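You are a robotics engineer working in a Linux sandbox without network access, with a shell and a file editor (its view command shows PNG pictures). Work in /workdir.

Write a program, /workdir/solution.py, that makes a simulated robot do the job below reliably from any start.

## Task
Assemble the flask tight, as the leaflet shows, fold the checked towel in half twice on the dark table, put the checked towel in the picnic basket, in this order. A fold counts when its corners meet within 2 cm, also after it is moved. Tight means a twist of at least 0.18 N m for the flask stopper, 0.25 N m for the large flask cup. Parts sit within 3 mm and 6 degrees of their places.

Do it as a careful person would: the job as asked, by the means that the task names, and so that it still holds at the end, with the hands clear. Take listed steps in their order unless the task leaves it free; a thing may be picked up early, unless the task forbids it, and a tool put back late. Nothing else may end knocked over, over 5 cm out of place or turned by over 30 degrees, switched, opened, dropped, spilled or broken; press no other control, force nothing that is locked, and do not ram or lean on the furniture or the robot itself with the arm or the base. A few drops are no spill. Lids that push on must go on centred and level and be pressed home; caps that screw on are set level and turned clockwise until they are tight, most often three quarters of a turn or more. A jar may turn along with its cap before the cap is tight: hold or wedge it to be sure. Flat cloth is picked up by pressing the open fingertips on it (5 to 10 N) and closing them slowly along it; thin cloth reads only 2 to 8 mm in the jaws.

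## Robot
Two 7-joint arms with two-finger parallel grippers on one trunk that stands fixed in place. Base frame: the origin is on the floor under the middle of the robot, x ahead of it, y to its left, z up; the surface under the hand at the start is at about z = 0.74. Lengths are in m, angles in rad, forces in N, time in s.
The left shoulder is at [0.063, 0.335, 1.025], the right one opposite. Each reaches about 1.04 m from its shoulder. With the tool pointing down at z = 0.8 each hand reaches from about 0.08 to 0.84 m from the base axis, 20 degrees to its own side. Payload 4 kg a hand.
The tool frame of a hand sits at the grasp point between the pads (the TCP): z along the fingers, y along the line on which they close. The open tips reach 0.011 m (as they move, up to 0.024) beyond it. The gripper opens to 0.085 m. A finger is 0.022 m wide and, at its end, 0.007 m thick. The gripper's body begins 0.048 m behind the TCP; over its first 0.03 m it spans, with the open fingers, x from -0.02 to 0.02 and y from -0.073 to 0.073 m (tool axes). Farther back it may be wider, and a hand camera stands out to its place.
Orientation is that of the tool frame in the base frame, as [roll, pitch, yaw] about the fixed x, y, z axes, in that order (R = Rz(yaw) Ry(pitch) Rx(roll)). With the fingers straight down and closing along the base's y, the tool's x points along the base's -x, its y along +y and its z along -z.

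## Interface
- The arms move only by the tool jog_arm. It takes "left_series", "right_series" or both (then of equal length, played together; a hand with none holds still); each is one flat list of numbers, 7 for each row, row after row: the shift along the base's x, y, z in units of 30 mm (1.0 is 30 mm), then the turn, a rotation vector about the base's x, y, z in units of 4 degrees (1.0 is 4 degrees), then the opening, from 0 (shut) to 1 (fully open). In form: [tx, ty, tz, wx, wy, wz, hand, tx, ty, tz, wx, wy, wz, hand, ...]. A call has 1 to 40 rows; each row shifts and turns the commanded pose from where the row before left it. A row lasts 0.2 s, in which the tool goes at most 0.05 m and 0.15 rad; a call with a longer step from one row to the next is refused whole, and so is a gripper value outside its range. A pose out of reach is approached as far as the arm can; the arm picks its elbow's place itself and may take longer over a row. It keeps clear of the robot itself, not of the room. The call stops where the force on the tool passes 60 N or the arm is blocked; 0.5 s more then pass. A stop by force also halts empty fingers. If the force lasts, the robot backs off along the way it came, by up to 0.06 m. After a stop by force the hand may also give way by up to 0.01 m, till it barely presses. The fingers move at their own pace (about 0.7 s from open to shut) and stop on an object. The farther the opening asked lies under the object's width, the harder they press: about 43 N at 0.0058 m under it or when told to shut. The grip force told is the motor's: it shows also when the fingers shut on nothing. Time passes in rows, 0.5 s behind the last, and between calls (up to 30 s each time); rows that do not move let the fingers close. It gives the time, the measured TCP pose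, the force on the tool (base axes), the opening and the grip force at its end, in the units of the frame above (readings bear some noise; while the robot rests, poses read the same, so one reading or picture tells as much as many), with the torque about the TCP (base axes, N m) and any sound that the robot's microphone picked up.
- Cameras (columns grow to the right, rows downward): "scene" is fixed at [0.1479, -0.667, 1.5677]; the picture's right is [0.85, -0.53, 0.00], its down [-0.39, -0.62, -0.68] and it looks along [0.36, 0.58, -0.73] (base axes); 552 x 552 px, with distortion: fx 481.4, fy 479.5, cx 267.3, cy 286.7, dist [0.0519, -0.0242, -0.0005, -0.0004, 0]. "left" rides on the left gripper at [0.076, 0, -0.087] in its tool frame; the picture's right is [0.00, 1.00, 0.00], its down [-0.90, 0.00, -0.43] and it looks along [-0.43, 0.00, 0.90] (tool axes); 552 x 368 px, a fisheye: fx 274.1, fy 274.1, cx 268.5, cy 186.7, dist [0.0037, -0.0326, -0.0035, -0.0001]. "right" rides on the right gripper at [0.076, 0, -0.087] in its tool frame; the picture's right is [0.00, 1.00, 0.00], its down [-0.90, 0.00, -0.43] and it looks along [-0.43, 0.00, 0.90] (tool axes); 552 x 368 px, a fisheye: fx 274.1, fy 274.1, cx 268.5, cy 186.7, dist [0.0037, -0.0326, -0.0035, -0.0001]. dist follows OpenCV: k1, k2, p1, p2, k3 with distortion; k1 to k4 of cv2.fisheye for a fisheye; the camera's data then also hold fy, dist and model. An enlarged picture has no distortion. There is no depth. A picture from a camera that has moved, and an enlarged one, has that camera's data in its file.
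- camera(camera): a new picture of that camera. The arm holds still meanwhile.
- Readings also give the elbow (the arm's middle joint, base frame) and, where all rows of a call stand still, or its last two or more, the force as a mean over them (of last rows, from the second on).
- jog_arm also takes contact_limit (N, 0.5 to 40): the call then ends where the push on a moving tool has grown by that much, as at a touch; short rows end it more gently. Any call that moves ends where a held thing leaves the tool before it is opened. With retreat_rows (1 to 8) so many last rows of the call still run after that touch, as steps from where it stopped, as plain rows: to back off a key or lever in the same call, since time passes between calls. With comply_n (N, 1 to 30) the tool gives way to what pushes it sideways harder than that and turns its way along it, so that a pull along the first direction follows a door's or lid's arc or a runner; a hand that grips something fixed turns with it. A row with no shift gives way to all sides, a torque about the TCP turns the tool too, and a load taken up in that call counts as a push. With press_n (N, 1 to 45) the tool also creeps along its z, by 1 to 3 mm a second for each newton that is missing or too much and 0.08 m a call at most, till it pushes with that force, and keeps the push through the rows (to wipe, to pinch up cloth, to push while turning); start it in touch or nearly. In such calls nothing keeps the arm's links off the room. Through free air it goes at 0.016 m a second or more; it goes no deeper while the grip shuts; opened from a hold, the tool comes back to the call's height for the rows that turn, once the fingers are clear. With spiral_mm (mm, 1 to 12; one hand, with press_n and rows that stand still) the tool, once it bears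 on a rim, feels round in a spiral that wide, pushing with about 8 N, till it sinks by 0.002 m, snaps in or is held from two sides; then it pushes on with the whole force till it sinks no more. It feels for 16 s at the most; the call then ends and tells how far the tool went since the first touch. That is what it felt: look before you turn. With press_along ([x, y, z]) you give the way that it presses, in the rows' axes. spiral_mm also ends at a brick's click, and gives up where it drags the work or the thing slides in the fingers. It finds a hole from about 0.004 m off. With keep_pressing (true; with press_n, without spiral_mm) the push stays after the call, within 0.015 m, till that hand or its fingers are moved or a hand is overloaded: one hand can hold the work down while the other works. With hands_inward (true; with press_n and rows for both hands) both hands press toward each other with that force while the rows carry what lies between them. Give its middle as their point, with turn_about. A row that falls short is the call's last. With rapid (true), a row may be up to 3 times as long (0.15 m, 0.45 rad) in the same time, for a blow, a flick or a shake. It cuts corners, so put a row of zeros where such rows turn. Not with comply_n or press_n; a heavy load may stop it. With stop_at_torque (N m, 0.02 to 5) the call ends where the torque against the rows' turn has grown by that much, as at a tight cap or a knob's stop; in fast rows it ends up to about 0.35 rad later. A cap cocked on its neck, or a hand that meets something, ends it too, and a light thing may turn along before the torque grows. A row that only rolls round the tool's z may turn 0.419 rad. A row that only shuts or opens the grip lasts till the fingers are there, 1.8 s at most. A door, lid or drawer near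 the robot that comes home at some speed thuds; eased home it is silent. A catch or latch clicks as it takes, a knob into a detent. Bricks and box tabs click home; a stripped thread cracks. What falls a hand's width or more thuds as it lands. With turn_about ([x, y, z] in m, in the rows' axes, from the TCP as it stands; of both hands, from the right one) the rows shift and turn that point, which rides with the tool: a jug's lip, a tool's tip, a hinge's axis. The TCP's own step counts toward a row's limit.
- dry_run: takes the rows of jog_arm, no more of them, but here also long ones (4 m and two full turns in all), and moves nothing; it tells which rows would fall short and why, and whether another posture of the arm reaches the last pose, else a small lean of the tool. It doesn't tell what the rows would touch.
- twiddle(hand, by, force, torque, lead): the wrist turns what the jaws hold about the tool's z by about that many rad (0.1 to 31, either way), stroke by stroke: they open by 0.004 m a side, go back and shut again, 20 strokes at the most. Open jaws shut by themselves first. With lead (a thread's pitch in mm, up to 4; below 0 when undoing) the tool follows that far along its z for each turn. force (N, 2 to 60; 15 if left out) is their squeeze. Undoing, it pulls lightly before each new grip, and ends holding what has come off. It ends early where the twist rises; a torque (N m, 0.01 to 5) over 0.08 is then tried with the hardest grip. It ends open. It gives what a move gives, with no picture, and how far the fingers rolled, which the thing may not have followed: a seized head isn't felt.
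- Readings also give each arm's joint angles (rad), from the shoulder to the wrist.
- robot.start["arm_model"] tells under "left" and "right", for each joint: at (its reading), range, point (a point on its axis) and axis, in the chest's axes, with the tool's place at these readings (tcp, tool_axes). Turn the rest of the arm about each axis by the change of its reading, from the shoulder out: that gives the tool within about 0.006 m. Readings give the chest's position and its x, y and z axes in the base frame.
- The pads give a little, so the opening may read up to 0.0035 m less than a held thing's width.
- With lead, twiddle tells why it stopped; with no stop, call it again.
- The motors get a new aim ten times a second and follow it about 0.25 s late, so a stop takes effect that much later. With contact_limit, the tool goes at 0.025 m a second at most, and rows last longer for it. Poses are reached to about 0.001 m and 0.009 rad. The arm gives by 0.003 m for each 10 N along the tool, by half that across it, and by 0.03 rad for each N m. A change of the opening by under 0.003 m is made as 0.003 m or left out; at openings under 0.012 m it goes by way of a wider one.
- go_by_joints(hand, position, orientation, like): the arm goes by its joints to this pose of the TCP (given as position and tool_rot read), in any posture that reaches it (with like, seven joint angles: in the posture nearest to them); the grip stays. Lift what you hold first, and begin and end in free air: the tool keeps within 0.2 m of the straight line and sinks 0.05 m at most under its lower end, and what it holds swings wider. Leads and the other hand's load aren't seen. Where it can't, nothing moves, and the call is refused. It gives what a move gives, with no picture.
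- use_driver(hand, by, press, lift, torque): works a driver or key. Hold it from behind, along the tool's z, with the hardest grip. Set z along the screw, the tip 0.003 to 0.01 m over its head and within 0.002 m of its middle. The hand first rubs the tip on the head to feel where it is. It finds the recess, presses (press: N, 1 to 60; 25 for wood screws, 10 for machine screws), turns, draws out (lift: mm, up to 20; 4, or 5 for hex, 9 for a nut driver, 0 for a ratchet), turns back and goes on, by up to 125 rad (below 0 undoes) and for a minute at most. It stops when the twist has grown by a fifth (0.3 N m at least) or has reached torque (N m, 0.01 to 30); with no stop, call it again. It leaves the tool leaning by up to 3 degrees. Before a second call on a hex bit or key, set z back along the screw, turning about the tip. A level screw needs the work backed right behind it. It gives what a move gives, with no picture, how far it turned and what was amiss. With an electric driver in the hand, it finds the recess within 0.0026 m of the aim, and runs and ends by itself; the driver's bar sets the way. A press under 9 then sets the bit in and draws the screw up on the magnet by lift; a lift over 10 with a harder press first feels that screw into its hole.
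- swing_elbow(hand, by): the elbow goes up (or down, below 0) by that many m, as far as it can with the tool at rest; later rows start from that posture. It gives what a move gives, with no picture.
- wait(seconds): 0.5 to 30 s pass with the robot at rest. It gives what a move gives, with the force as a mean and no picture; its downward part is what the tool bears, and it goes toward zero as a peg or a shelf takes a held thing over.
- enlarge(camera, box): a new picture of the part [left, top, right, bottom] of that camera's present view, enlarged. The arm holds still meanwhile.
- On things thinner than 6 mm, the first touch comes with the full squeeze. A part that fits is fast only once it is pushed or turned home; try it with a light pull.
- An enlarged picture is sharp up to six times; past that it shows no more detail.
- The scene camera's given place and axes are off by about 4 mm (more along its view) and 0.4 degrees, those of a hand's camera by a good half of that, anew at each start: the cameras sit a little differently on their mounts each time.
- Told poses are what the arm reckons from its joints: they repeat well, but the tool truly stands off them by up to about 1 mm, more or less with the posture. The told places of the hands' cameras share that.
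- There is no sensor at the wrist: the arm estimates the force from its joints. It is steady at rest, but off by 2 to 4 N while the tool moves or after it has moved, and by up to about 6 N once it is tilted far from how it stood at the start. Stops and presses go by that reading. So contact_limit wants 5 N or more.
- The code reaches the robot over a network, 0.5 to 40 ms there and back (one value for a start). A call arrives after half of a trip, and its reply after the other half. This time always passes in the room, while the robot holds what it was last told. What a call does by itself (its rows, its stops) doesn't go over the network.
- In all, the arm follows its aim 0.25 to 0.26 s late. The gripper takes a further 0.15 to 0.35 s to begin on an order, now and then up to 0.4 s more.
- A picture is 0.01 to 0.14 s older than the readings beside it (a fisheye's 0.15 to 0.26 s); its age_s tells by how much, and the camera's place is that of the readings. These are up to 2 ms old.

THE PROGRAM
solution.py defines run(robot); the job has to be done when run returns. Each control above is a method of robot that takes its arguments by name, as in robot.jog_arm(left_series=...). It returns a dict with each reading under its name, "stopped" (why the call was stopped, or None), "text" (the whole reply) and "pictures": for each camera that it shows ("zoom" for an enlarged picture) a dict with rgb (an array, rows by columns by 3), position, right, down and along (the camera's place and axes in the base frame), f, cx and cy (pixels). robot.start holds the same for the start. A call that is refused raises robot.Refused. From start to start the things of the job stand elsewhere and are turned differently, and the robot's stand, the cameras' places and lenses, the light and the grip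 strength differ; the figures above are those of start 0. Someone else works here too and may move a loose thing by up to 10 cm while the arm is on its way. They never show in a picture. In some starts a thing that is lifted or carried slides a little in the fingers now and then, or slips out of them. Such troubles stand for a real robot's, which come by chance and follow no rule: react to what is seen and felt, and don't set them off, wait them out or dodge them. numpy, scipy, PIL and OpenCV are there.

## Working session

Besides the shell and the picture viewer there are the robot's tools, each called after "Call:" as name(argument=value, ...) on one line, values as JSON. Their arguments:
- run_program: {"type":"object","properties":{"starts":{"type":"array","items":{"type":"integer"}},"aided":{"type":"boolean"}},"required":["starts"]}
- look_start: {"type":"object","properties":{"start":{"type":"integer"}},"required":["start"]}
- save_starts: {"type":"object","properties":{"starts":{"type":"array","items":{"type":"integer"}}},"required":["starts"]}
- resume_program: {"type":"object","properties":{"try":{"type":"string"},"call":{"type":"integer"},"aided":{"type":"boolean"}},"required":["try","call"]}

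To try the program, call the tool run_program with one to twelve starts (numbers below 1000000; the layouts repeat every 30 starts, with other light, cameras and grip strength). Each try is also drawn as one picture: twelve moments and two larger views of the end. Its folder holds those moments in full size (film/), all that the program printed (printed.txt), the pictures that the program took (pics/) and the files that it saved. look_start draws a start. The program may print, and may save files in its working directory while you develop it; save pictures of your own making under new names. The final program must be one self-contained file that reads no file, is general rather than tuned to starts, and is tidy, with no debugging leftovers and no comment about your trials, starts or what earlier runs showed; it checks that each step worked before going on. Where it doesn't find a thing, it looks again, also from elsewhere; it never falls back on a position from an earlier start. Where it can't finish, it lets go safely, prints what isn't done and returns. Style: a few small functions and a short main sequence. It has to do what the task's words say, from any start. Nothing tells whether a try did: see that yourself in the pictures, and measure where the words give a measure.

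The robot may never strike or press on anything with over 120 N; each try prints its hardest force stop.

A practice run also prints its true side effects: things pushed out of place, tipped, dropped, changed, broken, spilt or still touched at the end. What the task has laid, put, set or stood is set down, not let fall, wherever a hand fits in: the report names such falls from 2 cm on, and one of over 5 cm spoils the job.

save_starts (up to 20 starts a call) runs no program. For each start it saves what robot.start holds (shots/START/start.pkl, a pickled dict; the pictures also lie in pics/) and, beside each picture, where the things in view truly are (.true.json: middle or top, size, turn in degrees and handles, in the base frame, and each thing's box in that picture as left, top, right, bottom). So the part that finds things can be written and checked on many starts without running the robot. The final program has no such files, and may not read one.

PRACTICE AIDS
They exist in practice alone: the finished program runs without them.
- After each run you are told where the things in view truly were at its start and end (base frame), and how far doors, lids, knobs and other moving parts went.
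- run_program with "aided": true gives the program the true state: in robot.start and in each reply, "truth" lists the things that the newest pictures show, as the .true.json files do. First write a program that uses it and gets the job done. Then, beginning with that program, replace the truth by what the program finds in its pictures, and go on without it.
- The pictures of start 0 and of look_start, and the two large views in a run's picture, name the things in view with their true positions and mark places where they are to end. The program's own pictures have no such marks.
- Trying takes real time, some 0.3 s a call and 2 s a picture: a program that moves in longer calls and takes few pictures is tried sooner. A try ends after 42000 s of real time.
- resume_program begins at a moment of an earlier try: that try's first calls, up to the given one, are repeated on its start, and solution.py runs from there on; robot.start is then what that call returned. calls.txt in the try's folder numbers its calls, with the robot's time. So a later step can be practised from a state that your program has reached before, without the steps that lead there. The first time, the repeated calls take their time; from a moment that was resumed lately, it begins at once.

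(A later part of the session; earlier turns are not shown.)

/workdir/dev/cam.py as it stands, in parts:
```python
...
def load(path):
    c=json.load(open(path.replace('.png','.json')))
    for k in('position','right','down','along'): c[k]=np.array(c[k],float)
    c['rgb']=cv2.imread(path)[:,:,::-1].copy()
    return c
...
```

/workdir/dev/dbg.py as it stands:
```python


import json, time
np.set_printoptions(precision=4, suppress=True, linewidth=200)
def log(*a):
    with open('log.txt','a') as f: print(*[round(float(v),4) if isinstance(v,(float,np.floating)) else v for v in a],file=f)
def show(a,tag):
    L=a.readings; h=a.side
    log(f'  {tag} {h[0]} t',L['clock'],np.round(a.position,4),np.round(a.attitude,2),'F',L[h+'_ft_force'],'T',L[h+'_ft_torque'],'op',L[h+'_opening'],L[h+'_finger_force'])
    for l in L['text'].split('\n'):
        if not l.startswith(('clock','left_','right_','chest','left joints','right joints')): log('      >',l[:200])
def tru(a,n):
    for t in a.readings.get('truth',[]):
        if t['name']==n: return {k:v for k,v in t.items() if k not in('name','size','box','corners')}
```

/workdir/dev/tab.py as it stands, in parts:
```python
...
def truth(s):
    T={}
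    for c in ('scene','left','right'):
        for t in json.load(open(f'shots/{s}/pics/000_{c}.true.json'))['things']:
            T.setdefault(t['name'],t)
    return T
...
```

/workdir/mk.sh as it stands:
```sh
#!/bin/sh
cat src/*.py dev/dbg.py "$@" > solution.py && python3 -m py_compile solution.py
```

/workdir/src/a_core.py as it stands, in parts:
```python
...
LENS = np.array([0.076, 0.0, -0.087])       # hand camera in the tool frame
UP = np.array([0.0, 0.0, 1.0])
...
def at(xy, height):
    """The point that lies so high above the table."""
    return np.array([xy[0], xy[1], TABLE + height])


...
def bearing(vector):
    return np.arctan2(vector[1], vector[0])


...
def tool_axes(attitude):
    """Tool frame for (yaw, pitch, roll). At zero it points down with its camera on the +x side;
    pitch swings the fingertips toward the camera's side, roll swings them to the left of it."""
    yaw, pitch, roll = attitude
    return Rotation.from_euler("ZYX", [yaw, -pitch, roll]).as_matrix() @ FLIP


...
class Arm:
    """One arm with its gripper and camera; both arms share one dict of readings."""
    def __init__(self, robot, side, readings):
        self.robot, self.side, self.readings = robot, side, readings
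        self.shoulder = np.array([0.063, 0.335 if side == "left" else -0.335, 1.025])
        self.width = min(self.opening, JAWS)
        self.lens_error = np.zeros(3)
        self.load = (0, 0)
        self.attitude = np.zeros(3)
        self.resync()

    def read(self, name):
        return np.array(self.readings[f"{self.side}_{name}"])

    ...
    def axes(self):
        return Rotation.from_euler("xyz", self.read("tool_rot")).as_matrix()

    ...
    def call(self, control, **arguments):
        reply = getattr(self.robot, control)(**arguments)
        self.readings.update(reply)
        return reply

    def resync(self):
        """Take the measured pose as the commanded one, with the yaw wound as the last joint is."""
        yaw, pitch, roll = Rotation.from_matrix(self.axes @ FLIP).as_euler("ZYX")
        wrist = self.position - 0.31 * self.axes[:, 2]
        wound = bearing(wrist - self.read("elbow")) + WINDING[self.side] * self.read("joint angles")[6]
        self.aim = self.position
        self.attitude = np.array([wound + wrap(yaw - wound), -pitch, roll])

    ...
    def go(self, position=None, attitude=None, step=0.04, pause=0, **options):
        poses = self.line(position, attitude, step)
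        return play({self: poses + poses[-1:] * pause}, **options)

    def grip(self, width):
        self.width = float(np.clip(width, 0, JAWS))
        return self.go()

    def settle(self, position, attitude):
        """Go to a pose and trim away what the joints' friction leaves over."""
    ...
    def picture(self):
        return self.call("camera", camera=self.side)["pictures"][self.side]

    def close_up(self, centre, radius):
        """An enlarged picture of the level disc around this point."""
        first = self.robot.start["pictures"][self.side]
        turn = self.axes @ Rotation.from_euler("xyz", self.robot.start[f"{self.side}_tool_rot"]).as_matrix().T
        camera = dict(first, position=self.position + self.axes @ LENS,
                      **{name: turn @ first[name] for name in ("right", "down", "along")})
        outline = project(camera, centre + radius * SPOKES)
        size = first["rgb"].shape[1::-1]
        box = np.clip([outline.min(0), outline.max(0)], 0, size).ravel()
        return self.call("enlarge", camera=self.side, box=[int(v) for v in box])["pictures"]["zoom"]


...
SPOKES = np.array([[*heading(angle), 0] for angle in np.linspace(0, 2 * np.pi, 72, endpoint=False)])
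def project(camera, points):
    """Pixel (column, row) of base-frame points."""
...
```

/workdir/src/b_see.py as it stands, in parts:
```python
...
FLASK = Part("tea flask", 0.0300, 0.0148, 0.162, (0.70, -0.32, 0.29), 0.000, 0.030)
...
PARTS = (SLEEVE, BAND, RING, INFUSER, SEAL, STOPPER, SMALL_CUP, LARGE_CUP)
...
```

View /workdir/start0/pics/000_scene.png

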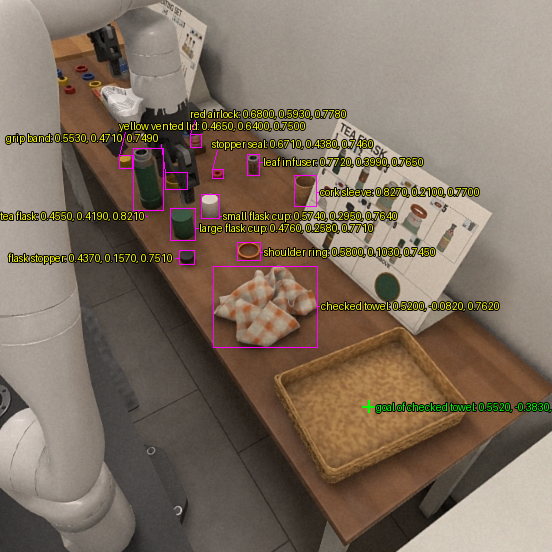

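```bash
cd /workdir && ls runs && cat dev/tab.py dev/cam.py dev/mont.py dev/common.py && nproc && python3 - <<'E'
import json
t=json.load(open('shots/2/pics/000_scene.true.json')) if __import__('os').path.exists('shots/2/pics/000_scene.true.json') else None
print(__import__('os').listdir('shots/2/pics'))
for x in (t if isinstance(t,list) else t.get('things',t)):
    if 'towel' in x['name'] or 'basket' in x['name'] or 'table' in x['name']: print(x)
E
```

```text
002_start1
004_start0
005_start0
006_start0
007_start0
008_start2
008_start6
009_start2
009_start5
010_start2
011_start0
011_start1
011_start10
011_start13
011_start15
011_start19
011_start21
011_start22
011_start29
011_start3
011_start4
011_start8
012_start2
import json,pickle,numpy as np
def truth(s):
    T={}
    for c in ('scene','left','right'):
        for t in json.load(open(f'shots/{s}/pics/000_{c}.true.json'))['things']:
            T.setdefault(t['name'],t)
    return T
if __name__=='__main__':
  names=set()
  for s in range(30):
    T=truth(s); names|=set(T)
    st=pickle.load(open(f'shots/{s}/start.pkl','rb'))
    print('==',s,'L',st['left_position'],'R',st['right_position'],'cam',st['pictures']['scene']['position'],st['pictures']['scene']['along'])
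    for n,t in T.items():
        if n in('dark table','picnic basket','flask leaflet'): print('   ',n,{k:v for k,v in t.items() if k not in('name','box')})
    print('   ',' | '.join(f"{n.split()[0][:5]}{n.split()[-1][:3]} {t['centre'][0]:.2f},{t['centre'][1]:.2f}" for n,t in T.items() if 'centre' in t and n in ('tea flask','cork sleeve','grip band','shoulder ring','leaf infuser','stopper seal','small flask cup','flask stopper','large flask cup','checked towel')))
  print(names)
import numpy as np, cv2, json
def load(path):
    c=json.load(open(path.replace('.png','.json')))
    for k in('position','right','down','along'): c[k]=np.array(c[k],float)
    c['rgb']=cv2.imread(path)[:,:,::-1].copy()
    return c
def project(c,P):
    P=np.asarray(P,float); d=P-c['position']
    x,y,z=d@c['right'],d@c['down'],d@c['along']
    m=c.get('model'); fy=c.get('fy',c['f'])
    if m=='fisheye':
        r=np.hypot(x,y)+1e-12; t=np.arctan2(r,z); k=c['dist']
        s=t*(1+k[0]*t**2+k[1]*t**4+k[2]*t**6+k[3]*t**8)/r; u,v=x*s,y*s
    else:
        u,v=x/z,y/z
        if m=='radial':
            k1,k2,p1,p2,k3=c['dist']; r2=u*u+v*v; s=1+k1*r2+k2*r2**2+k3*r2**3
            u,v=u*s+2*p1*u*v+p2*(r2+2*u*u),v*s+p1*(r2+2*v*v)+2*p2*u*v
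    return np.stack([c['cx']+c['f']*u,c['cy']+fy*v],-1)
def circle(x,y,z,r,n=90):
    a=np.linspace(0,2*np.pi,n); return np.c_[x+r*np.cos(a),y+r*np.sin(a),np.full(n,z)]
def draw(im,c,P,col,sc=1):
    q=(project(c,P)+0.5)*sc-0.5
    for p in q: cv2.circle(im,(int(p[0]*16),int(p[1]*16)),8,col,-1,cv2.LINE_AA,4)
import sys,cv2,numpy as np
def mont(files,out,cols=3,w=None,labels=None):
    ims=[cv2.imread(f) if isinstance(f,str) else f for f in files]
    if w: ims=[cv2.resize(i,(w,int(i.shape[0]*w/i.shape[1])),interpolation=cv2.INTER_AREA if w<i.shape[1] else cv2.INTER_CUBIC) for i in ims]
    H=max(i.shape[0] for i in ims); W=max(i.shape[1] for i in ims)
    rows=-(-len(ims)//cols); M=np.zeros((rows*H,cols*W,3),np.uint8)
    for k,i in enumerate(ims):
        r,c=divmod(k,cols); M[r*H:r*H+i.shape[0],c*W:c*W+i.shape[1]]=i
        lab=labels[k] if labels else ('/'.join(files[k].split('/')[-3::2]) if isinstance(files[k],str) else str(k))
        cv2.putText(M,lab,(c*W+3,r*H+12),0,0.4,(0,255,255),1)
    cv2.imwrite(out,M)
if __name__=='__main__':
    mont(sys.argv[4:],sys.argv[1],int(sys.argv[2]),int(sys.argv[3]) or None)
import sys,glob,os,pickle,json; sys.path.insert(0,'/workdir/dev'); os.chdir('/workdir')
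for f in sorted(glob.glob('src/*.py')): exec(compile(open(f).read(),f,'exec'),globals())
from cam import load; from tab import truth; from mont import mont
np.set_printoptions(precision=3,suppress=True,linewidth=200)
2
['000_scene.png', '000_left.json', '000_left.png', '000_scene.json', '000_scene.true.json', '000_right.true.json', '000_right.png', '000_left.true.json', '000_right.json']
{'name': 'checked towel', 'centre': [0.547, -0.132, 0.762], 'corners': [[0.458, -0.041, 0.741], [0.481, -0.197, 0.76], [0.655, -0.196, 0.772], [0.631, -0.086, 0.766]], 'top_z': 0.809, 'own_corners': [[0.534, -0.098, 0.741], [0.655, -0.196, 0.772], [0.568, -0.145, 0.798], [0.458, -0.041, 0.741]], 'lies_open': 0.23, 'box': [239, 264, 367, 328]}
{'name': 'dark table', 'top': [0.58, 0.41, 0.74], 'size': [2.0, 0.5], 'yaw': -90.0}
{'name': 'picnic basket', 'top': [0.512, -0.433, 0.745], 'size': [0.195, 0.28], 'yaw': -93.0}
```

```bash
cd /workdir && ls runs/009_start2 runs/009_start2/pics runs/010_start2/pics runs/008_start2/pics && cat dev/x1.py | head -70 && python3 - <<'E'
import sys; sys.path.insert(0,'dev')
from tab import truth
import numpy as np
np.set_printoptions(precision=3,suppress=True,linewidth=200)
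for s in range(30):
    T=truth(s); t=T['checked towel']; c=np.array(t['centre']); oc=np.array(t['own_corners'])
    print(s,c,'tbl',T['dark table']['top'][:2],'bask',T['picnic basket']['top'][:2],T['picnic basket']['size'],t['lies_open'],t['top_z'],np.round((oc-[c[0],c[1],0.74])*1000).astype(int).tolist())
E
```

```text
runs/008_start2/pics:
000_left.json
000_left.png
000_right.json
000_right.png
000_scene.json
000_scene.png
004_zoom.json
004_zoom.png
007_zoom.json
007_zoom.png
009_zoom.json
009_zoom.png
011_zoom.json
011_zoom.png
014_zoom.json
014_zoom.png
019_zoom.json
019_zoom.png
023_zoom.json
023_zoom.png
028_zoom.json
028_zoom.png
033_zoom.json
033_zoom.png
038_zoom.json
038_zoom.png
042_zoom.json
042_zoom.png
047_zoom.json
047_zoom.png
052_zoom.json
052_zoom.png

runs/009_start2:
calls.txt
film
film.png
log.json
pics
printed.txt
solution.py

runs/009_start2/pics:
000_left.json
000_left.png
000_right.json
000_right.png
000_scene.json
000_scene.png
007_zoom.json
007_zoom.png
011_zoom.json
011_zoom.png
016_zoom.json
016_zoom.png
021_zoom.json
021_zoom.png
025_zoom.json
025_zoom.png
030_zoom.json
030_zoom.png
035_zoom.json
035_zoom.png
040_zoom.json
040_zoom.png
045_zoom.json
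045_zoom.png
051_zoom.json
051_zoom.png
057_zoom.json
057_zoom.png
063_zoom.json
063_zoom.png
070_zoom.json
070_zoom.png
075_zoom.json
075_zoom.png
081_zoom.json
081_zoom.png
087_zoom.json
087_zoom.png

runs/010_start2/pics:
000_left.json
000_left.png
000_right.json
000_right.png
000_scene.json
000_scene.png
004_zoom.json
004_zoom.png
007_zoom.json
007_zoom.png
009_zoom.json
009_zoom.png
013_zoom.json
013_zoom.png
022_left.json
022_left.png
027_zoom.json
027_zoom.png
028_left.json
028_left.png
039_left.json
039_left.png
042_left.json
042_left.png
046_zoom.json
046_zoom.png
053_left.json
053_left.png
058_zoom.json
058_zoom.png
059_left.json
059_left.png
070_left.json
070_left.png
073_left.json
073_left.png
077_zoom.json
077_zoom.png
083_left.json
083_left.png
088_zoom.json
088_zoom.png
089_left.json
089_left.png
099_left.json
099_left.png
103_left.json
103_left.png
106_zoom.json
106_zoom.png
115_left.json
115_left.png
120_zoom.json
120_zoom.png
121_left.json
121_left.png
132_left.json
132_left.png
135_left.json
135_left.png
139_zoom.json
139_zoom.png
148_left.json
148_left.png
152_zoom.json
152_zoom.png
153_left.json
153_left.png
160_left.json
160_left.png
164_left.json
164_left.png

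import json
Part = namedtuple("Part", "name radius height rims seat hold")
FLASK = Part("tea flask", 0.030, 0.162, (0.0148, 0.0176), 0, 0.02)
PARTS = [Part("cork sleeve", 0.0303, 0.060, (0.0273, 0.0302), 0.030, 0.008),
 Part("grip band", 0.0303, 0.018, (0.0273, 0.0302), 0.090, 0.010),
 Part("shoulder ring", 0.0282, 0.010, (0.0239, 0.028), 0.130, 0.008),
 Part("leaf infuser", 0.0173, 0.050, (0.0109, 0.0171), 0.118, 0.005),
 Part("stopper seal", 0.0174, 0.012, (0.0079, 0.0173), 0.164, 0.007),
 Part("flask stopper", 0.0174, 0.023, (0.017,), 0.172, 0.012),
 Part("small flask cup", 0.022, 0.048, (0.0218,), 0.150, 0.02),
 Part("large flask cup", 0.027, 0.062, (0.0266,), 0.148, 0.02)]
def show(a,tag):
    L=a.readings; h=a.side
    print(tag,'t',L['clock'],'p',np.round(a.position,4),'rpy',L[h+'_tool_rot'],'F',L[h+'_ft_force'],'T',L[h+'_ft_torque'],'open',L[h+'_opening'],L[h+'_finger_force'],L['stopped'])
    for l in L['text'].split('\n'):
        if not l.startswith(('clock','left_','right_','chest','left joints','right joints')): print('      >',l)
def tru(a,n):
    for t in a.readings['truth']:
        if t['name']==n: return t
def look(arm, xy, height, rims, yaw):
    att=(yaw,0,0); top=at(xy,height)
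    arm.go(top+0.187*UP-tool_axes(att)@LENS, att, pause=3)
    c,s=fit_rims(arm.close_up(top,0.04),top,rims)
    return c-arm.axes@arm.lens_error, s
def run(robot):
    R=dict(robot.start); L=Arm(robot,'left',R); Rt=Arm(robot,'right',R)
    print(L.attitude,Rt.attitude)
    T={t['name']:t for t in robot.start['truth']}
    play({L:L.line(None,(0,0,0)),Rt:Rt.line([0.4,-0.35,1.1],(0,0,0))}); print(L.read('joint angles'),Rt.read('joint angles'))
    fl=np.array(T['tea flask']['centre'][:2]); A=[];B=[]
    for yaw in (-1.2,0,1.2):
        c,s=look(L,fl,0.162,FLASK.rims,yaw); print(c,s,L.read('joint angles'))
        A.append(np.hstack([np.eye(2),L.axes[:2,:2]])); B.append(c[:2])
    x=np.linalg.lstsq(np.vstack(A),np.hstack(B),rcond=None)[0]; print(x,np.vstack(A)@x-np.hstack(B))
    L.lens_error=np.array([x[2],x[3],0]); fl=x[:2]
    top,rims=0.162,FLASK.rims
    for P in PARTS[:5]:
        xy=np.array(T[P.name]['centre'][:2]); 
        d=bearing(xy-fl); yaw=wrap(d) if abs(wrap(d))<1.9 else wrap(d+np.pi) if length(xy-fl)>0.15 else np.sign(wrap(d))*2.3
        att=(yaw,0,0)
        L.width=min(JAWS,2*P.radius+0.02)
        L.go(at(xy-0.076*heading(yaw),0.27),att)
        c,s=look(L,xy,P.height,P.rims,yaw); print('==',P.name,c,s,xy)
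        z=P.height-P.hold+tip_reach(2*P.radius)
        L.go(at(c,z+0.04)); L.settle(at(c,z),att); show(L,'at')
        L.grip(2*P.radius-0.004); show(L,'shut')
        L.picture()
        L.go(at(c,0.2+z))
        L.go(at(fl-[0.076,0],top+0.1),(0,0,0))
        f,s=look(L,fl,top,rims,0); fl=f[:2]; print('flask',f,s)
        L.picture()
        L.go(at(fl,top+z+0.02)); L.settle(at(fl,top+z+0.004),(0,0,0)); show(L,'over')
        L.go(at(fl,P.seat+z-0.002),contact_limit=8); show(L,'down'); print('   bottom at',L.position[2]-z-TABLE)
        L.go(pause=4,press_n=12); show(L,'press'); print('   bottom at',L.position[2]-z-TABLE)
        L.picture(); print(tru(L,P.name),tru(L,'tea flask'))
        L.grip(2*P.radius+0.015); L.go(at(fl,0.27)); L.picture(); print(tru(L,P.name))
        if P.name in('leaf infuser','stopper seal'): top,rims=tru(L,P.name)['foot_top_z'][1]-TABLE,P.rims
0 [ 0.52  -0.082  0.762] tbl [0.63, 0.46] bask [0.552, -0.383] [0.195, 0.28] 0.22 0.803 [[6, 63, 1], [96, -30, 40], [-7, -19, 55], [-74, 93, 1]]
1 [ 0.413 -0.38   0.762] tbl [0.53, 0.16] bask [0.5, -0.69] [0.195, 0.28] 0.27 0.808 [[8, 55, 1], [90, -102, 8], [19, -17, 49], [-42, 106, 1]]
2 [ 0.547 -0.132  0.762] tbl [0.58, 0.41] bask [0.512, -0.433] [0.195, 0.28] 0.23 0.809 [[-13, 34, 1], [108, -64, 32], [21, -13, 58], [-89, 91, 1]]
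3 [ 0.439 -0.036  0.764] tbl [0.53, 0.46] bask [0.468, -0.342] [0.195, 0.28] 0.24 0.804 [[29, 56, 1], [94, -53, 12], [25, -27, 57], [-22, 108, 1]]
4 [ 0.461 -0.112  0.761] tbl [0.58, 0.41] bask [0.5, -0.412] [0.195, 0.28] 0.24 0.806 [[-6, 30, 1], [90, -40, 39], [16, -35, 65], [-52, 105, 1]]
5 [ 0.468 -0.068  0.761] tbl [0.58, 0.51] bask [0.579, -0.356] [0.195, 0.28] 0.25 0.805 [[-3, 38, 1], [103, -56, 9], [13, -15, 51], [-69, 115, 1]]
6 [ 0.48  -0.183  0.764] tbl [0.58, 0.41] bask [0.587, -0.452] [0.195, 0.28] 0.25 0.812 [[28, 55, 1], [44, -130, 1], [4, -13, 44], [-24, 127, 1]]
7 [ 0.568 -0.093  0.763] tbl [0.63, 0.46] bask [0.551, -0.37] [0.195, 0.28] 0.22 0.805 [[-3, 62, 1], [104, -10, 36], [8, -8, 63], [-76, 87, 1]]
8 [ 0.537 -0.03   0.764] tbl [0.58, 0.51] bask [0.501, -0.314] [0.195, 0.28] 0.22 0.813 [[0, 41, 1], [90, -43, 34], [4, -5, 56], [-76, 92, 1]]
9 [ 0.528 -0.172  0.763] tbl [0.58, 0.41] bask [0.564, -0.42] [0.195, 0.28] 0.25 0.806 [[19, 64, 1], [87, -98, 36], [19, -4, 53], [-33, 109, 1]]
10 [0.473 0.101 0.763] tbl [0.58, 0.61] bask [0.609, -0.241] [0.195, 0.28] 0.24 0.81 [[1, 50, 1], [63, -25, 38], [10, -10, 55], [-88, 94, 1]]
11 [ 0.517 -0.142  0.761] tbl [0.58, 0.41] bask [0.552, -0.463] [0.195, 0.28] 0.25 0.806 [[0, 28, 1], [99, -35, 32], [8, -23, 61], [-53, 115, 1]]
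12 [ 0.414 -0.094  0.763] tbl [0.53, 0.46] bask [0.495, -0.382] [0.195, 0.28] 0.25 0.806 [[-7, 41, 1], [95, -77, 45], [8, -7, 66], [-88, 105, 1]]
13 [0.59  0.006 0.762] tbl [0.63, 0.56] bask [0.658, -0.281] [0.195, 0.28] 0.27 0.811 [[32, 41, 1], [47, -69, 37], [5, -41, 54], [-60, 59, 1]]
14 [ 0.529 -0.058  0.763] tbl [0.58, 0.51] bask [0.499, -0.373] [0.195, 0.28] 0.26 0.81 [[3, 22, 1], [77, -45, 41], [-25, -28, 70], [-39, 121, 1]]
15 [ 0.505 -0.215  0.765] tbl [0.63, 0.36] bask [0.575, -0.497] [0.195, 0.28] 0.25 0.812 [[-1, 35, 1], [79, -104, 20], [-1, -8, 50], [-45, 119, 1]]
16 [ 0.447 -0.24   0.762] tbl [0.53, 0.36] bask [0.44, -0.484] [0.195, 0.28] 0.27 0.81 [[0, 28, 1], [76, -126, 1], [7, -18, 69], [-67, 110, 1]]
17 [ 0.487 -0.207  0.764] tbl [0.53, 0.36] bask [0.441, -0.488] [0.195, 0.28] 0.26 0.814 [[7, 28, 1], [71, -114, 5], [-4, -11, 74], [-43, 126, 1]]
18 [ 0.521 -0.234  0.761] tbl [0.58, 0.31] bask [0.543, -0.528] [0.195, 0.28] 0.24 0.801 [[29, 58, 1], [48, -115, 15], [0, -25, 41], [-36, 109, 1]]
19 [ 0.45  -0.216  0.763] tbl [0.53, 0.36] bask [0.537, -0.42] [0.195, 0.28] 0.24 0.81 [[13, 45, 1], [82, -50, 35], [1, -6, 58], [-49, 108, 1]]
20 [ 0.477 -0.181  0.762] tbl [0.58, 0.41] bask [0.505, -0.447] [0.195, 0.28] 0.26 0.808 [[5, 41, 1], [80, -115, 1], [11, -27, 68], [-63, 98, 1]]
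21 [ 0.465 -0.547  0.763] tbl [0.58, 0.01] bask [0.528, -0.856] [0.195, 0.28] 0.25 0.804 [[17, 61, 1], [99, -54, 52], [5, -25, 63], [-38, 109, 1]]
22 [ 0.601 -0.244  0.762] tbl [0.68, 0.31] bask [0.592, -0.452] [0.195, 0.28] 0.25 0.804 [[-6, 63, 1], [117, -73, 1], [13, -11, 57], [-71, 88, 1]]
23 [ 0.541 -0.173  0.764] tbl [0.58, 0.41] bask [0.607, -0.452] [0.195, 0.28] 0.24 0.806 [[16, 64, 1], [77, -106, 5], [-5, -15, 66], [-48, 103, 1]]
24 [ 0.506 -0.169  0.765] tbl [0.58, 0.41] bask [0.508, -0.428] [0.195, 0.28] 0.22 0.81 [[40, 56, 3], [44, -97, 47], [-7, -12, 47], [-32, 112, 1]]
25 [ 0.457 -0.227  0.762] tbl [0.53, 0.36] bask [0.51, -0.495] [0.195, 0.28] 0.25 0.806 [[-1, 43, 1], [105, -55, 9], [9, -13, 54], [-64, 124, 1]]
26 [ 0.417 -0.208  0.764] tbl [0.53, 0.36] bask [0.439, -0.52] [0.195, 0.28] 0.26 0.811 [[14, 58, 1], [79, -39, 41], [1, -6, 56], [-67, 99, 1]]
27 [ 0.565 -0.089  0.764] tbl [0.63, 0.46] bask [0.547, -0.406] [0.195, 0.28] 0.24 0.807 [[6, 69, 1], [98, -9, 25], [9, -3, 67], [-92, 99, 1]]
28 [ 0.476 -0.269  0.761] tbl [0.58, 0.31] bask [0.541, -0.544] [0.195, 0.28] 0.25 0.801 [[10, 50, 1], [78, -104, 9], [9, -19, 50], [-38, 109, 1]]
29 [ 0.39  -0.349  0.763] tbl [0.48, 0.21] bask [0.426, -0.602] [0.195, 0.28] 0.26 0.815 [[20, 67, 1], [71, -108, 1], [-15, -20, 75], [-32, 113, 1]]
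```

```bash
cd /workdir && ls runs/012_start2 && grep -n -A60 "measure flask stopper" runs/012_start2/log.txt | cut -c1-330 | head -70; cat runs/012_start2/printed.txt | cut -c1-300 | tail -30; tail -75 runs/012_start2/calls.txt | cut -c1-110 | head -40
```

```text
calls.txt
film
film.png
log.txt
pics
printed.txt
solution.py
85:measure flask stopper [-0.0013 -0.0018  0.    ] 1.31 [98.1641 94.4141 87.5781]
86-pick flask stopper 0.0216 [-0.15  0.    0.  ]
87-  shut l t 209.5 [0.6114 0.2753 0.774 ] [-0.15  0.    0.  ] F [1.3, 1.9, -1.3] T [-0.13, 0.24, -0.12] op 0.0348 21.6
88-in hand [ 0.0012 -0.0007 -0.    ] 0.8 0.0348
89-measure stopper seal [0.0001 0.0012 0.    ] 3.29 [161.0454  54.2017  46.6318]
90-in hand [ 0.0018 -0.0006  0.    ] 0.63 0.0348
91-  over l t 221.9 [0.5152 0.2813 0.9542] [2.18 0.   0.  ] F [0.8, 1.4, -2.7] T [-0.11, 0.2, -0.13] op 0.0348 21.8
92-      > 3.99 times; it has an f, cx and cy of its own
93-  down l t 223.1 [0.5157 0.2814 0.9498] [ 2.18 -0.   -0.  ] F [1.6, 1.7, -1.5] T [-0.19, 0.13, 0.07] op 0.0348 22.0
94-      > stopped in row 1 (left hand): the force on the tool changed by as much as was asked; the commanded pose now lies on the row's line, as far along as the tool got
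95-foot 0.1759
96-  press l t 224.6 [0.5161 0.2813 0.9496] [ 2.18 -0.   -0.01] F [-1.1, 2.5, 15.6] T [-0.15, 0.26, 0.01] op 0.0348 21.7
97-foot 0.1757
98-  turn l t 227.4 [0.5162 0.2806 0.9404] [ 1.03  0.01 -0.01] F [-3.2, 1.4, 23.1] T [0.14, -0.02, 0.16] op 0.0345 17.2
99-foot 0.1665 [ 1.033   0.007  -0.0086] {'centre': [0.516, 0.281, 0.927], 'yaw': -62.0, 'tilt': 0, 'foot_top_z': [0.915, 0.938]} {'centre': [0.516, 0.281, 0.821], 'yaw': 170.0, 'tilt': 0, 'foot_top_z': [0.74, 0.902]}
100-  turn l t 229.8 [0.5187 0.281  0.9398] [-0.11  0.01 -0.01] F [1.5, 1.7, 24.8] T [-0.22, -0.1, 0.07] op 0.0345 17.2
101-foot 0.1659 [-0.11    0.012  -0.0086] {'centre': [0.519, 0.281, 0.927], 'yaw': -127.0, 'tilt': 0, 'foot_top_z': [0.915, 0.938]} {'centre': [0.519, 0.281, 0.821], 'yaw': 162.0, 'tilt': 0, 'foot_top_z': [0.74, 0.902]}
102-  turn l t 232.4 [0.5165 0.2769 0.9399] [-1.26  0.01 -0.01] F [1.1, -3.6, 26.2] T [-0.23, 0.55, 0.04] op 0.0345 17.4
103-foot 0.166 [-1.264   0.012  -0.0056] {'centre': [0.517, 0.276, 0.926], 'yaw': 167.0, 'tilt': 1, 'foot_top_z': [0.915, 0.938]} {'centre': [0.517, 0.274, 0.821], 'yaw': 140.0, 'tilt': 1, 'foot_top_z': [0.74, 0.903]}
104-  turn l t 234.8 [0.5174 0.2812 0.9398] [-2.41 -0.01  0.  ] F [4.9, 4.2, 22.4] T [-0.11, 0.3, 0.09] op 0.0345 16.6
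105-foot 0.1659 [-2.409  -0.012   0.0004] {'centre': [0.517, 0.281, 0.926], 'yaw': 101.0, 'tilt': 1, 'foot_top_z': [0.914, 0.938]} {'centre': [0.518, 0.281, 0.821], 'yaw': 81.0, 'tilt': 1, 'foot_top_z': [0.74, 0.903]}
106-  turn l t 247.9 [0.5195 0.2799 0.9243] [ 1.4   0.01 -0.01] F [0.3, 1.7, -0.5] T [-0.1, 0.34, -0.07] op 0.0345 22.8
107-      > stopped in row 8 (left hand): the torque grew by the amount asked; the commanded pose is now the measured one
108-foot 0.1504 [ 1.404   0.005  -0.0056] {'centre': [0.518, 0.274, 0.926], 'yaw': 74.0, 'tilt': 0, 'foot_top_z': [0.914, 0.937]} {'centre': [0.518, 0.274, 0.821], 'yaw': 66.0, 'tilt': 0, 'foot_top_z': [0.74, 0.902]}
109-{'centre': [0.518, 0.274, 0.926], 'yaw': 74.0, 'tilt': 0, 'foot_top_z': [0.914, 0.937]} {'centre': [0.518, 0.274, 0.821], 'yaw': 66.0, 'tilt': 0, 'foot_top_z': [0.74, 0.902]}
110-joints [ 2.555 -0.565  2.1    1.576  0.511  1.278 -1.934]
111-measure small flask cup [-0.0016 -0.0011  0.    ] 1.81 [170.8867 161.3706 142.9155]
112-pick small flask cup 0.0285 [-0.45  0.    0.  ]
113-  shut l t 262.1 [0.5428 0.1725 0.7896] [-0.45  0.    0.  ] F [1.1, 1.3, -1.1] T [-0.04, 0.11, 0.01] op 0.0444 21.8
114-in hand [ 0.0022 -0.0005 -0.    ] 0.27 0.0444
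115:measure flask stopper [ 0.0035 -0.0062  0.    ] 2.04 [68.2969 65.1699 61.9141]
116-in hand [ 0.0023 -0.0006  0.    ] 0.94 0.0444
117-  over l t 271.6 [0.5186 0.2742 0.9851] [-0.13  0.    0.  ] F [1.9, 1.9, -1.0] T [-0.07, 0.31, 0.0] op 0.0444 22.0
118-      > 3.13 times; it has an f, cx and cy of its own
119-  down l t 274.3 [0.5192 0.2742 0.9419] [-0.13  0.   -0.  ] F [1.7, 1.5, 2.1] T [-0.08, 0.32, 0.0] op 0.0444 22.0
120-      > stopped in row 2 (left hand): the force on the tool changed by as much as was asked; the commanded pose now lies on the row's line, as far along as the tool got
121-foot 0.1522
122-  press l t 275.8 [0.5191 0.2741 0.9418] [-0.13  0.01  0.  ] F [0.8, 2.2, 13.6] T [-0.02, 0.32, 0.0] op 0.0444 22.1
123-foot 0.1521
124-{'centre': [0.519, 0.274, 0.916], 'yaw': -99.0, 'tilt': 0, 'foot_top_z': [0.892, 0.94]} {'centre': [0.519, 0.274, 0.821], 'yaw': 66.0, 'tilt': 0, 'foot_top_z': [0.74, 0.902]}
125-joints [ 2.485 -0.796  1.735  1.562  0.789  1.461 -0.661]
126-measure large flask cup [-0.0012 -0.0017  0.    ] 0.48 [62.8467 85.6523 65.5547]
Traceback (most recent call last):
  File "solution.py", line 623, in run
    pick(L,table,p); crown=fit(L,table,p,crown); log('joints',L.read('joint angles'))
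    ~~~~^^^^^^^^^^^
  File "solution.py", line 540, in pick
    xy = sight(arm, table, part.name, part)
  File "solution.py", line 514, in sight
    raise Failure(f"the {name} is not where it was")
<run_path>.Failure: the large flask cup is not where it was
144 184.3 s enlarge
145 185.1 s jog_arm
146 186.0 s jog_arm
147 187.1 s jog_arm
148 187.8 s jog_arm
149 188.6 s jog_arm
150 189.3 s jog_arm
151 190.0 s jog_arm
152 190.9 s jog_arm
153 190.9 s enlarge
154 192.2 s jog_arm
155 193.7 s jog_arm
156 193.7 s camera
157 195.2 s jog_arm
158 196.1 s jog_arm
159 200.0 s jog_arm
160 200.0 s enlarge
161 203.8 s jog_arm
162 204.9 s jog_arm
163 205.6 s jog_arm
164 206.3 s jog_arm
165 207.0 s jog_arm
166 207.7 s jog_arm
167 209.5 s jog_arm
168 210.4 s jog_arm
169 210.4 s enlarge
170 211.2 s jog_arm
171 214.5 s jog_arm
172 214.5 s enlarge
173 215.3 s jog_arm
174 219.2 s jog_arm
175 220.3 s jog_arm
176 221.0 s jog_arm
177 221.9 s jog_arm
178 221.9 s enlarge
179 223.1 s jog_arm
180 224.6 s jog_arm
181 227.4 s jog_arm
182 229.8 s jog_arm
183 232.4 s jog_arm
```

```bash
cd /workdir && python3 - <<'E'
import re
s=open('src/a_core.py').read()
s=s.replace('''        self.attitude = np.zeros(3)
        self.resync()
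''','''        self.lens = self.picture()
        self.lens_axes = {name: self.axes.T @ self.lens[name] for name in ("right", "down", "along")}
        self.resync()
''')
s=s.replace('''        first = self.robot.start["pictures"][self.side]
        turn = self.axes @ Rotation.from_euler("xyz", self.robot.start[f"{self.side}_tool_rot"]).as_matrix().T
        camera = dict(first, position=self.position + self.axes @ LENS,
                      **{name: turn @ first[name] for name in ("right", "down", "along")})
        outline = project(camera, centre + radius * SPOKES)
        size = first["rgb"].shape[1::-1]
        box = np.clip([outline.min(0), outline.max(0)], 0, size).ravel()
''','''        camera = dict(self.lens, position=self.position + self.axes @ LENS,
                      **{name: self.axes @ axis for name, axis in self.lens_axes.items()})
        outline = project(camera, centre + radius * SPOKES)
        box = np.clip([outline.min(0), outline.max(0)], 0, camera["rgb"].shape[1::-1]).ravel()
''')
open('src/a_core.py','w').write(s)
E
cat > dev/x4.py <<'E'
def yaws(a):
    a.call('camera',camera='scene')
    log('   yaws',{t['name'].split()[-1]:(t.get('yaw'),t['foot_top_z'][0]) for t in a.readings['truth'] if t['name'] in [p.name for p in PARTS+(FLASK,)]}, tru(a,FLASK.name)['centre'])
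def run(robot):
    R=dict(robot.start); L=Arm(robot,'left',R); Rt=Arm(robot,'right',R); L.width=0
    xy=np.array([0.5155,0.2813]); yaws(L)
    yaw=bearing(xy-Rt.shoulder[:2])+0.25; att=(yaw,1.35,0); d=tool_axes(att)[:,2]; H=0.075
    Rt.go(at(xy,0.3)-0.2*d,att); Rt.go(at(xy,H)-0.07*d); Rt.settle(at(xy,H),att); show(Rt,'at'); Rt.picture()
    Rt.grip(0); show(Rt,'shut'); show(L,'shut'); yaws(L)
    L.go(L.aim-0.012*UP,contact_limit=7); show(L,'down')
    L.go(pause=2,press_n=10); show(L,'press'); yaws(L)
    for k in range(14):
        ok=L.go(L.aim-0.0001*UP,L.attitude-[0.3,0,0],pause=2,stop_at_torque=0.4); show(L,'turn'); show(Rt,'hold'); yaws(L)
        if not ok: break
E
./mk.sh dev/x4.py
```

```text
(no output)
```

Call:
resume_program(try="012_start2", call=178, aided=true)

```text
start 2: the program ran to its end; ended at 258 s after 44 calls; force stops 0; side effects: flask band is still touched; flask stopper is still touched; picnic basket is still touched; picture: runs/013_start2/film.png
truly, at the start (base frame, m): tea flask middle [0.514, 0.281, 0.821], turned 170.0 degrees; cork sleeve middle [0.651, 0.192, 0.77], turned -117.0 degrees; grip band middle [0.392, 0.292, 0.749], turned -10.0 degrees; shoulder ring middle [0.513, 0.378, 0.745], turned 99.0 degrees; leaf infuser middle [0.707, 0.432, 0.765], turned 135.0 degrees; stopper seal middle [0.559, 0.093, 0.746], turned -3.0 degrees; small flask cup middle [0.542, 0.171, 0.764], turned -117.0 degrees; flask stopper middle [0.611, 0.275, 0.751], turned -125.0 degrees; large flask cup middle [0.635, 0.383, 0.771], turned -4.0 degrees; checked towel middle [0.547, -0.132, 0.762], its own corners [[0.534, -0.098, 0.741], [0.655, -0.196, 0.772], [0.568, -0.145, 0.798], [0.458, -0.041, 0.741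]], 23% lying open; dark table top [0.58, 0.41, 0.74], turned -90.0 degrees; picnic basket top [0.512, -0.433, 0.745], turned -93.0 degrees; flask leaflet middle [0.757, -0.14, 0.883], turned -89.0 degrees
truly, at the end (base frame, m): tea flask middle [0.523, 0.289, 0.824], turned 163.0 degrees; cork sleeve middle [0.521, 0.289, 0.803], turned -109.0 degrees; grip band middle [0.526, 0.29, 0.842], turned 49.0 degrees; shoulder ring middle [0.53, 0.291, 0.878], turned 34.0 degrees; leaf infuser middle [0.532, 0.291, 0.887], turned 128.0 degrees; stopper seal middle [0.536, 0.292, 0.915], turned 40.0 degrees; small flask cup middle [0.542, 0.171, 0.764], turned -117.0 degrees; flask stopper middle [0.514, 0.281, 0.926], turned 127.0 degrees; large flask cup middle [0.635, 0.383, 0.771], turned -4.0 degrees; checked towel middle [0.547, -0.132, 0.762], its own corners [[0.534, -0.098, 0.741], [0.655, -0.196, 0.772], [0.568, -0.145, 0.798], [0.458, -0.041, 0.741]], 23% lying open; dark table top [0.58, 0.41, 0.74], turned -90.0 degrees; picnic basket top [0.512, -0.432, 0.745], turned -93.0 degrees; red airlock middle [0.63, 0.543, 0.778], turned -90.0 degrees; airlock bell middle [0.51, 0.6, 0.755], turned -90.0 degrees; yellow vented lid middle [0.415, 0.59, 0.75], turned -90.0 degrees; blue airlock middle [0.63, 0.605, 0.778], turned -90.0 degrees
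```

```bash
cd /workdir && cut -c1-260 runs/013_start2/log.txt | head -40; ls runs/013_start2/film runs/013_start2/pics | head -40
```

```text
   yaws {'flask': (171.0, 0.74), 'sleeve': (-108.0, 0.77), 'band': (50.0, 0.83), 'ring': (41.0, 0.87), 'infuser': (123.0, 0.86), 'seal': (35.0, 0.907), 'cup': (-4.0, 0.74), 'stopper': (8.0, 0.92)} [0.514, 0.281, 0.821]
  at r t 233.4 [0.5034 0.2396 0.8286] [ 1.29  1.35 -0.1 ] F [-0.2, -0.1, -0.8] T [-0.09, 0.16, -0.18] op 0.0852 0.1
      > right hand out of reach, approached as far as the arm can: row 1 (row 1: joint 1 at its end (1 is at the shoulder); short by 0.032 m and 0.017 rad)
      > the right upper arm leant on something, up to 43 N
      > hardest press of base, trunk or arm so far: 43 N
  shut r t 235.0 [0.503  0.2386 0.8303] [ 1.29  1.35 -0.1 ] F [-1.2, -4.0, 1.1] T [0.04, 0.15, -0.14] op 0.0 18.0
      > the right upper arm leant on something, up to 45 N
      > hardest press of base, trunk or arm so far: 44 N
  shut l t 235.0 [0.515  0.2817 0.9558] [ 2.18  0.   -0.  ] F [0.9, 1.7, 0.5] T [-0.03, 0.13, -0.05] op 0.0348 22.0
      > the right upper arm leant on something, up to 45 N
      > hardest press of base, trunk or arm so far: 44 N
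   yaws {'flask': (168.0, 0.739), 'sleeve': (-107.0, 0.768), 'band': (51.0, 0.829), 'ring': (38.0, 0.869), 'infuser': (121.0, 0.86), 'seal': (33.0, 0.908), 'cup': (-4.0, 0.74), 'stopper': (8.0, 0.922)} [0.52, 0.29, 0.824]
  down l t 235.9 [0.5155 0.2812 0.9558] [ 2.18  0.   -0.  ] F [0.3, 1.3, -0.9] T [-0.23, 0.07, -0.1] op 0.0348 27.2
      > the right upper arm leant on something, up to 33 N
      > hardest press of base, trunk or arm so far: 44 N
      > stopped in row 1 (left hand): the force on the tool changed by as much as was asked; the commanded pose now lies on the row's line, as far along as the tool got
  press l t 237.1 [0.5159 0.2799 0.9555] [ 2.18 -0.   -0.01] F [-1.4, 0.9, 10.6] T [-0.28, 0.1, -0.14] op 0.0348 27.6
      > the right upper arm leant on something, up to 6 N
      > hardest press of base, trunk or arm so far: 44 N
   yaws {'flask': (167.0, 0.739), 'sleeve': (-105.0, 0.768), 'band': (54.0, 0.829), 'ring': (38.0, 0.869), 'infuser': (121.0, 0.86), 'seal': (33.0, 0.907), 'cup': (-4.0, 0.74), 'stopper': (8.0, 0.921)} [0.52, 0.289, 0.823]
  turn l t 238.6 [0.5158 0.28   0.9557] [ 1.88 -0.   -0.01] F [-2.3, -0.7, 10.2] T [0.14, 0.12, -0.12] op 0.0348 27.4
      > the right upper arm leant on something, up to 7 N
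      > hardest press of base, trunk or arm so far: 44 N
  hold r t 238.6 [0.504  0.2376 0.8306] [ 1.29  1.35 -0.1 ] F [-0.4, -0.8, -0.9] T [-0.1, 0.23, -0.17] op 0.0 22.4
      > the right upper arm leant on something, up to 7 N
      > hardest press of base, trunk or arm so far: 44 N
   yaws {'flask': (167.0, 0.739), 'sleeve': (-105.0, 0.768), 'band': (54.0, 0.829), 'ring': (38.0, 0.869), 'infuser': (121.0, 0.86), 'seal': (33.0, 0.907), 'cup': (-4.0, 0.74), 'stopper': (-9.0, 0.921)} [0.52, 0.289, 0.824]
  turn l t 240.1 [0.5158 0.2797 0.9558] [ 1.58 -0.   -0.01] F [-1.1, -0.7, 12.3] T [0.05, 0.21, -0.1] op 0.0348 27.3
      > the right upper arm leant on something, up to 8 N
      > hardest press of base, trunk or arm so far: 44 N
  hold r t 240.1 [0.5039 0.2378 0.8305] [ 1.29  1.35 -0.1 ] F [-0.4, -0.2, -0.8] T [-0.1, 0.22, -0.16] op 0.0 22.5
      > the right upper arm leant on something, up to 8 N
      > hardest press of base, trunk or arm so far: 44 N
   yaws {'flask': (167.0, 0.739), 'sleeve': (-105.0, 0.768), 'band': (53.0, 0.828), 'ring': (37.0, 0.869), 'infuser': (120.0, 0.86), 'seal': (32.0, 0.907), 'cup': (-4.0, 0.74), 'stopper': (-26.0, 0.921)} [0.521, 0.289, 0.824]
  turn l t 241.6 [0.5161 0.2798 0.956 ] [ 1.28 -0.   -0.01] F [-1.2, 0.4, 11.8] T [-0.19, 0.27, -0.01] op 0.0348 27.1
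      > the right upper arm leant on something, up to 7 N
      > hardest press of base, trunk or arm so far: 44 N
  hold r t 241.6 [0.5038 0.2379 0.8305] [ 1.29  1.35 -0.1 ] F [-0.3, -0.4, -1.0] T [-0.08, 0.22, -0.13] op 0.0 22.6
      > the right upper arm leant on something, up to 7 N
      > hardest press of base, trunk or arm so far: 44 N
runs/013_start2/film:
00_0s.png
01_33s.png
02_73s.png
03_95s.png
04_121s.png
05_151s.png
06_196s.png
07_235s.png
08_240s.png
09_246s.png
10_254s.png
11_258s.png

runs/013_start2/pics:
207_zoom.json
207_zoom.png
208_left.json
208_left.png
209_right.json
209_right.png
210_scene.json
210_scene.png
218_right.json
218_right.png
221_scene.json
221_scene.png
224_scene.json
224_scene.png
226_scene.json
226_scene.png
228_scene.json
228_scene.png
230_scene.json
230_scene.png
232_scene.json
232_scene.png
234_scene.json
234_scene.png
236_scene.json
```

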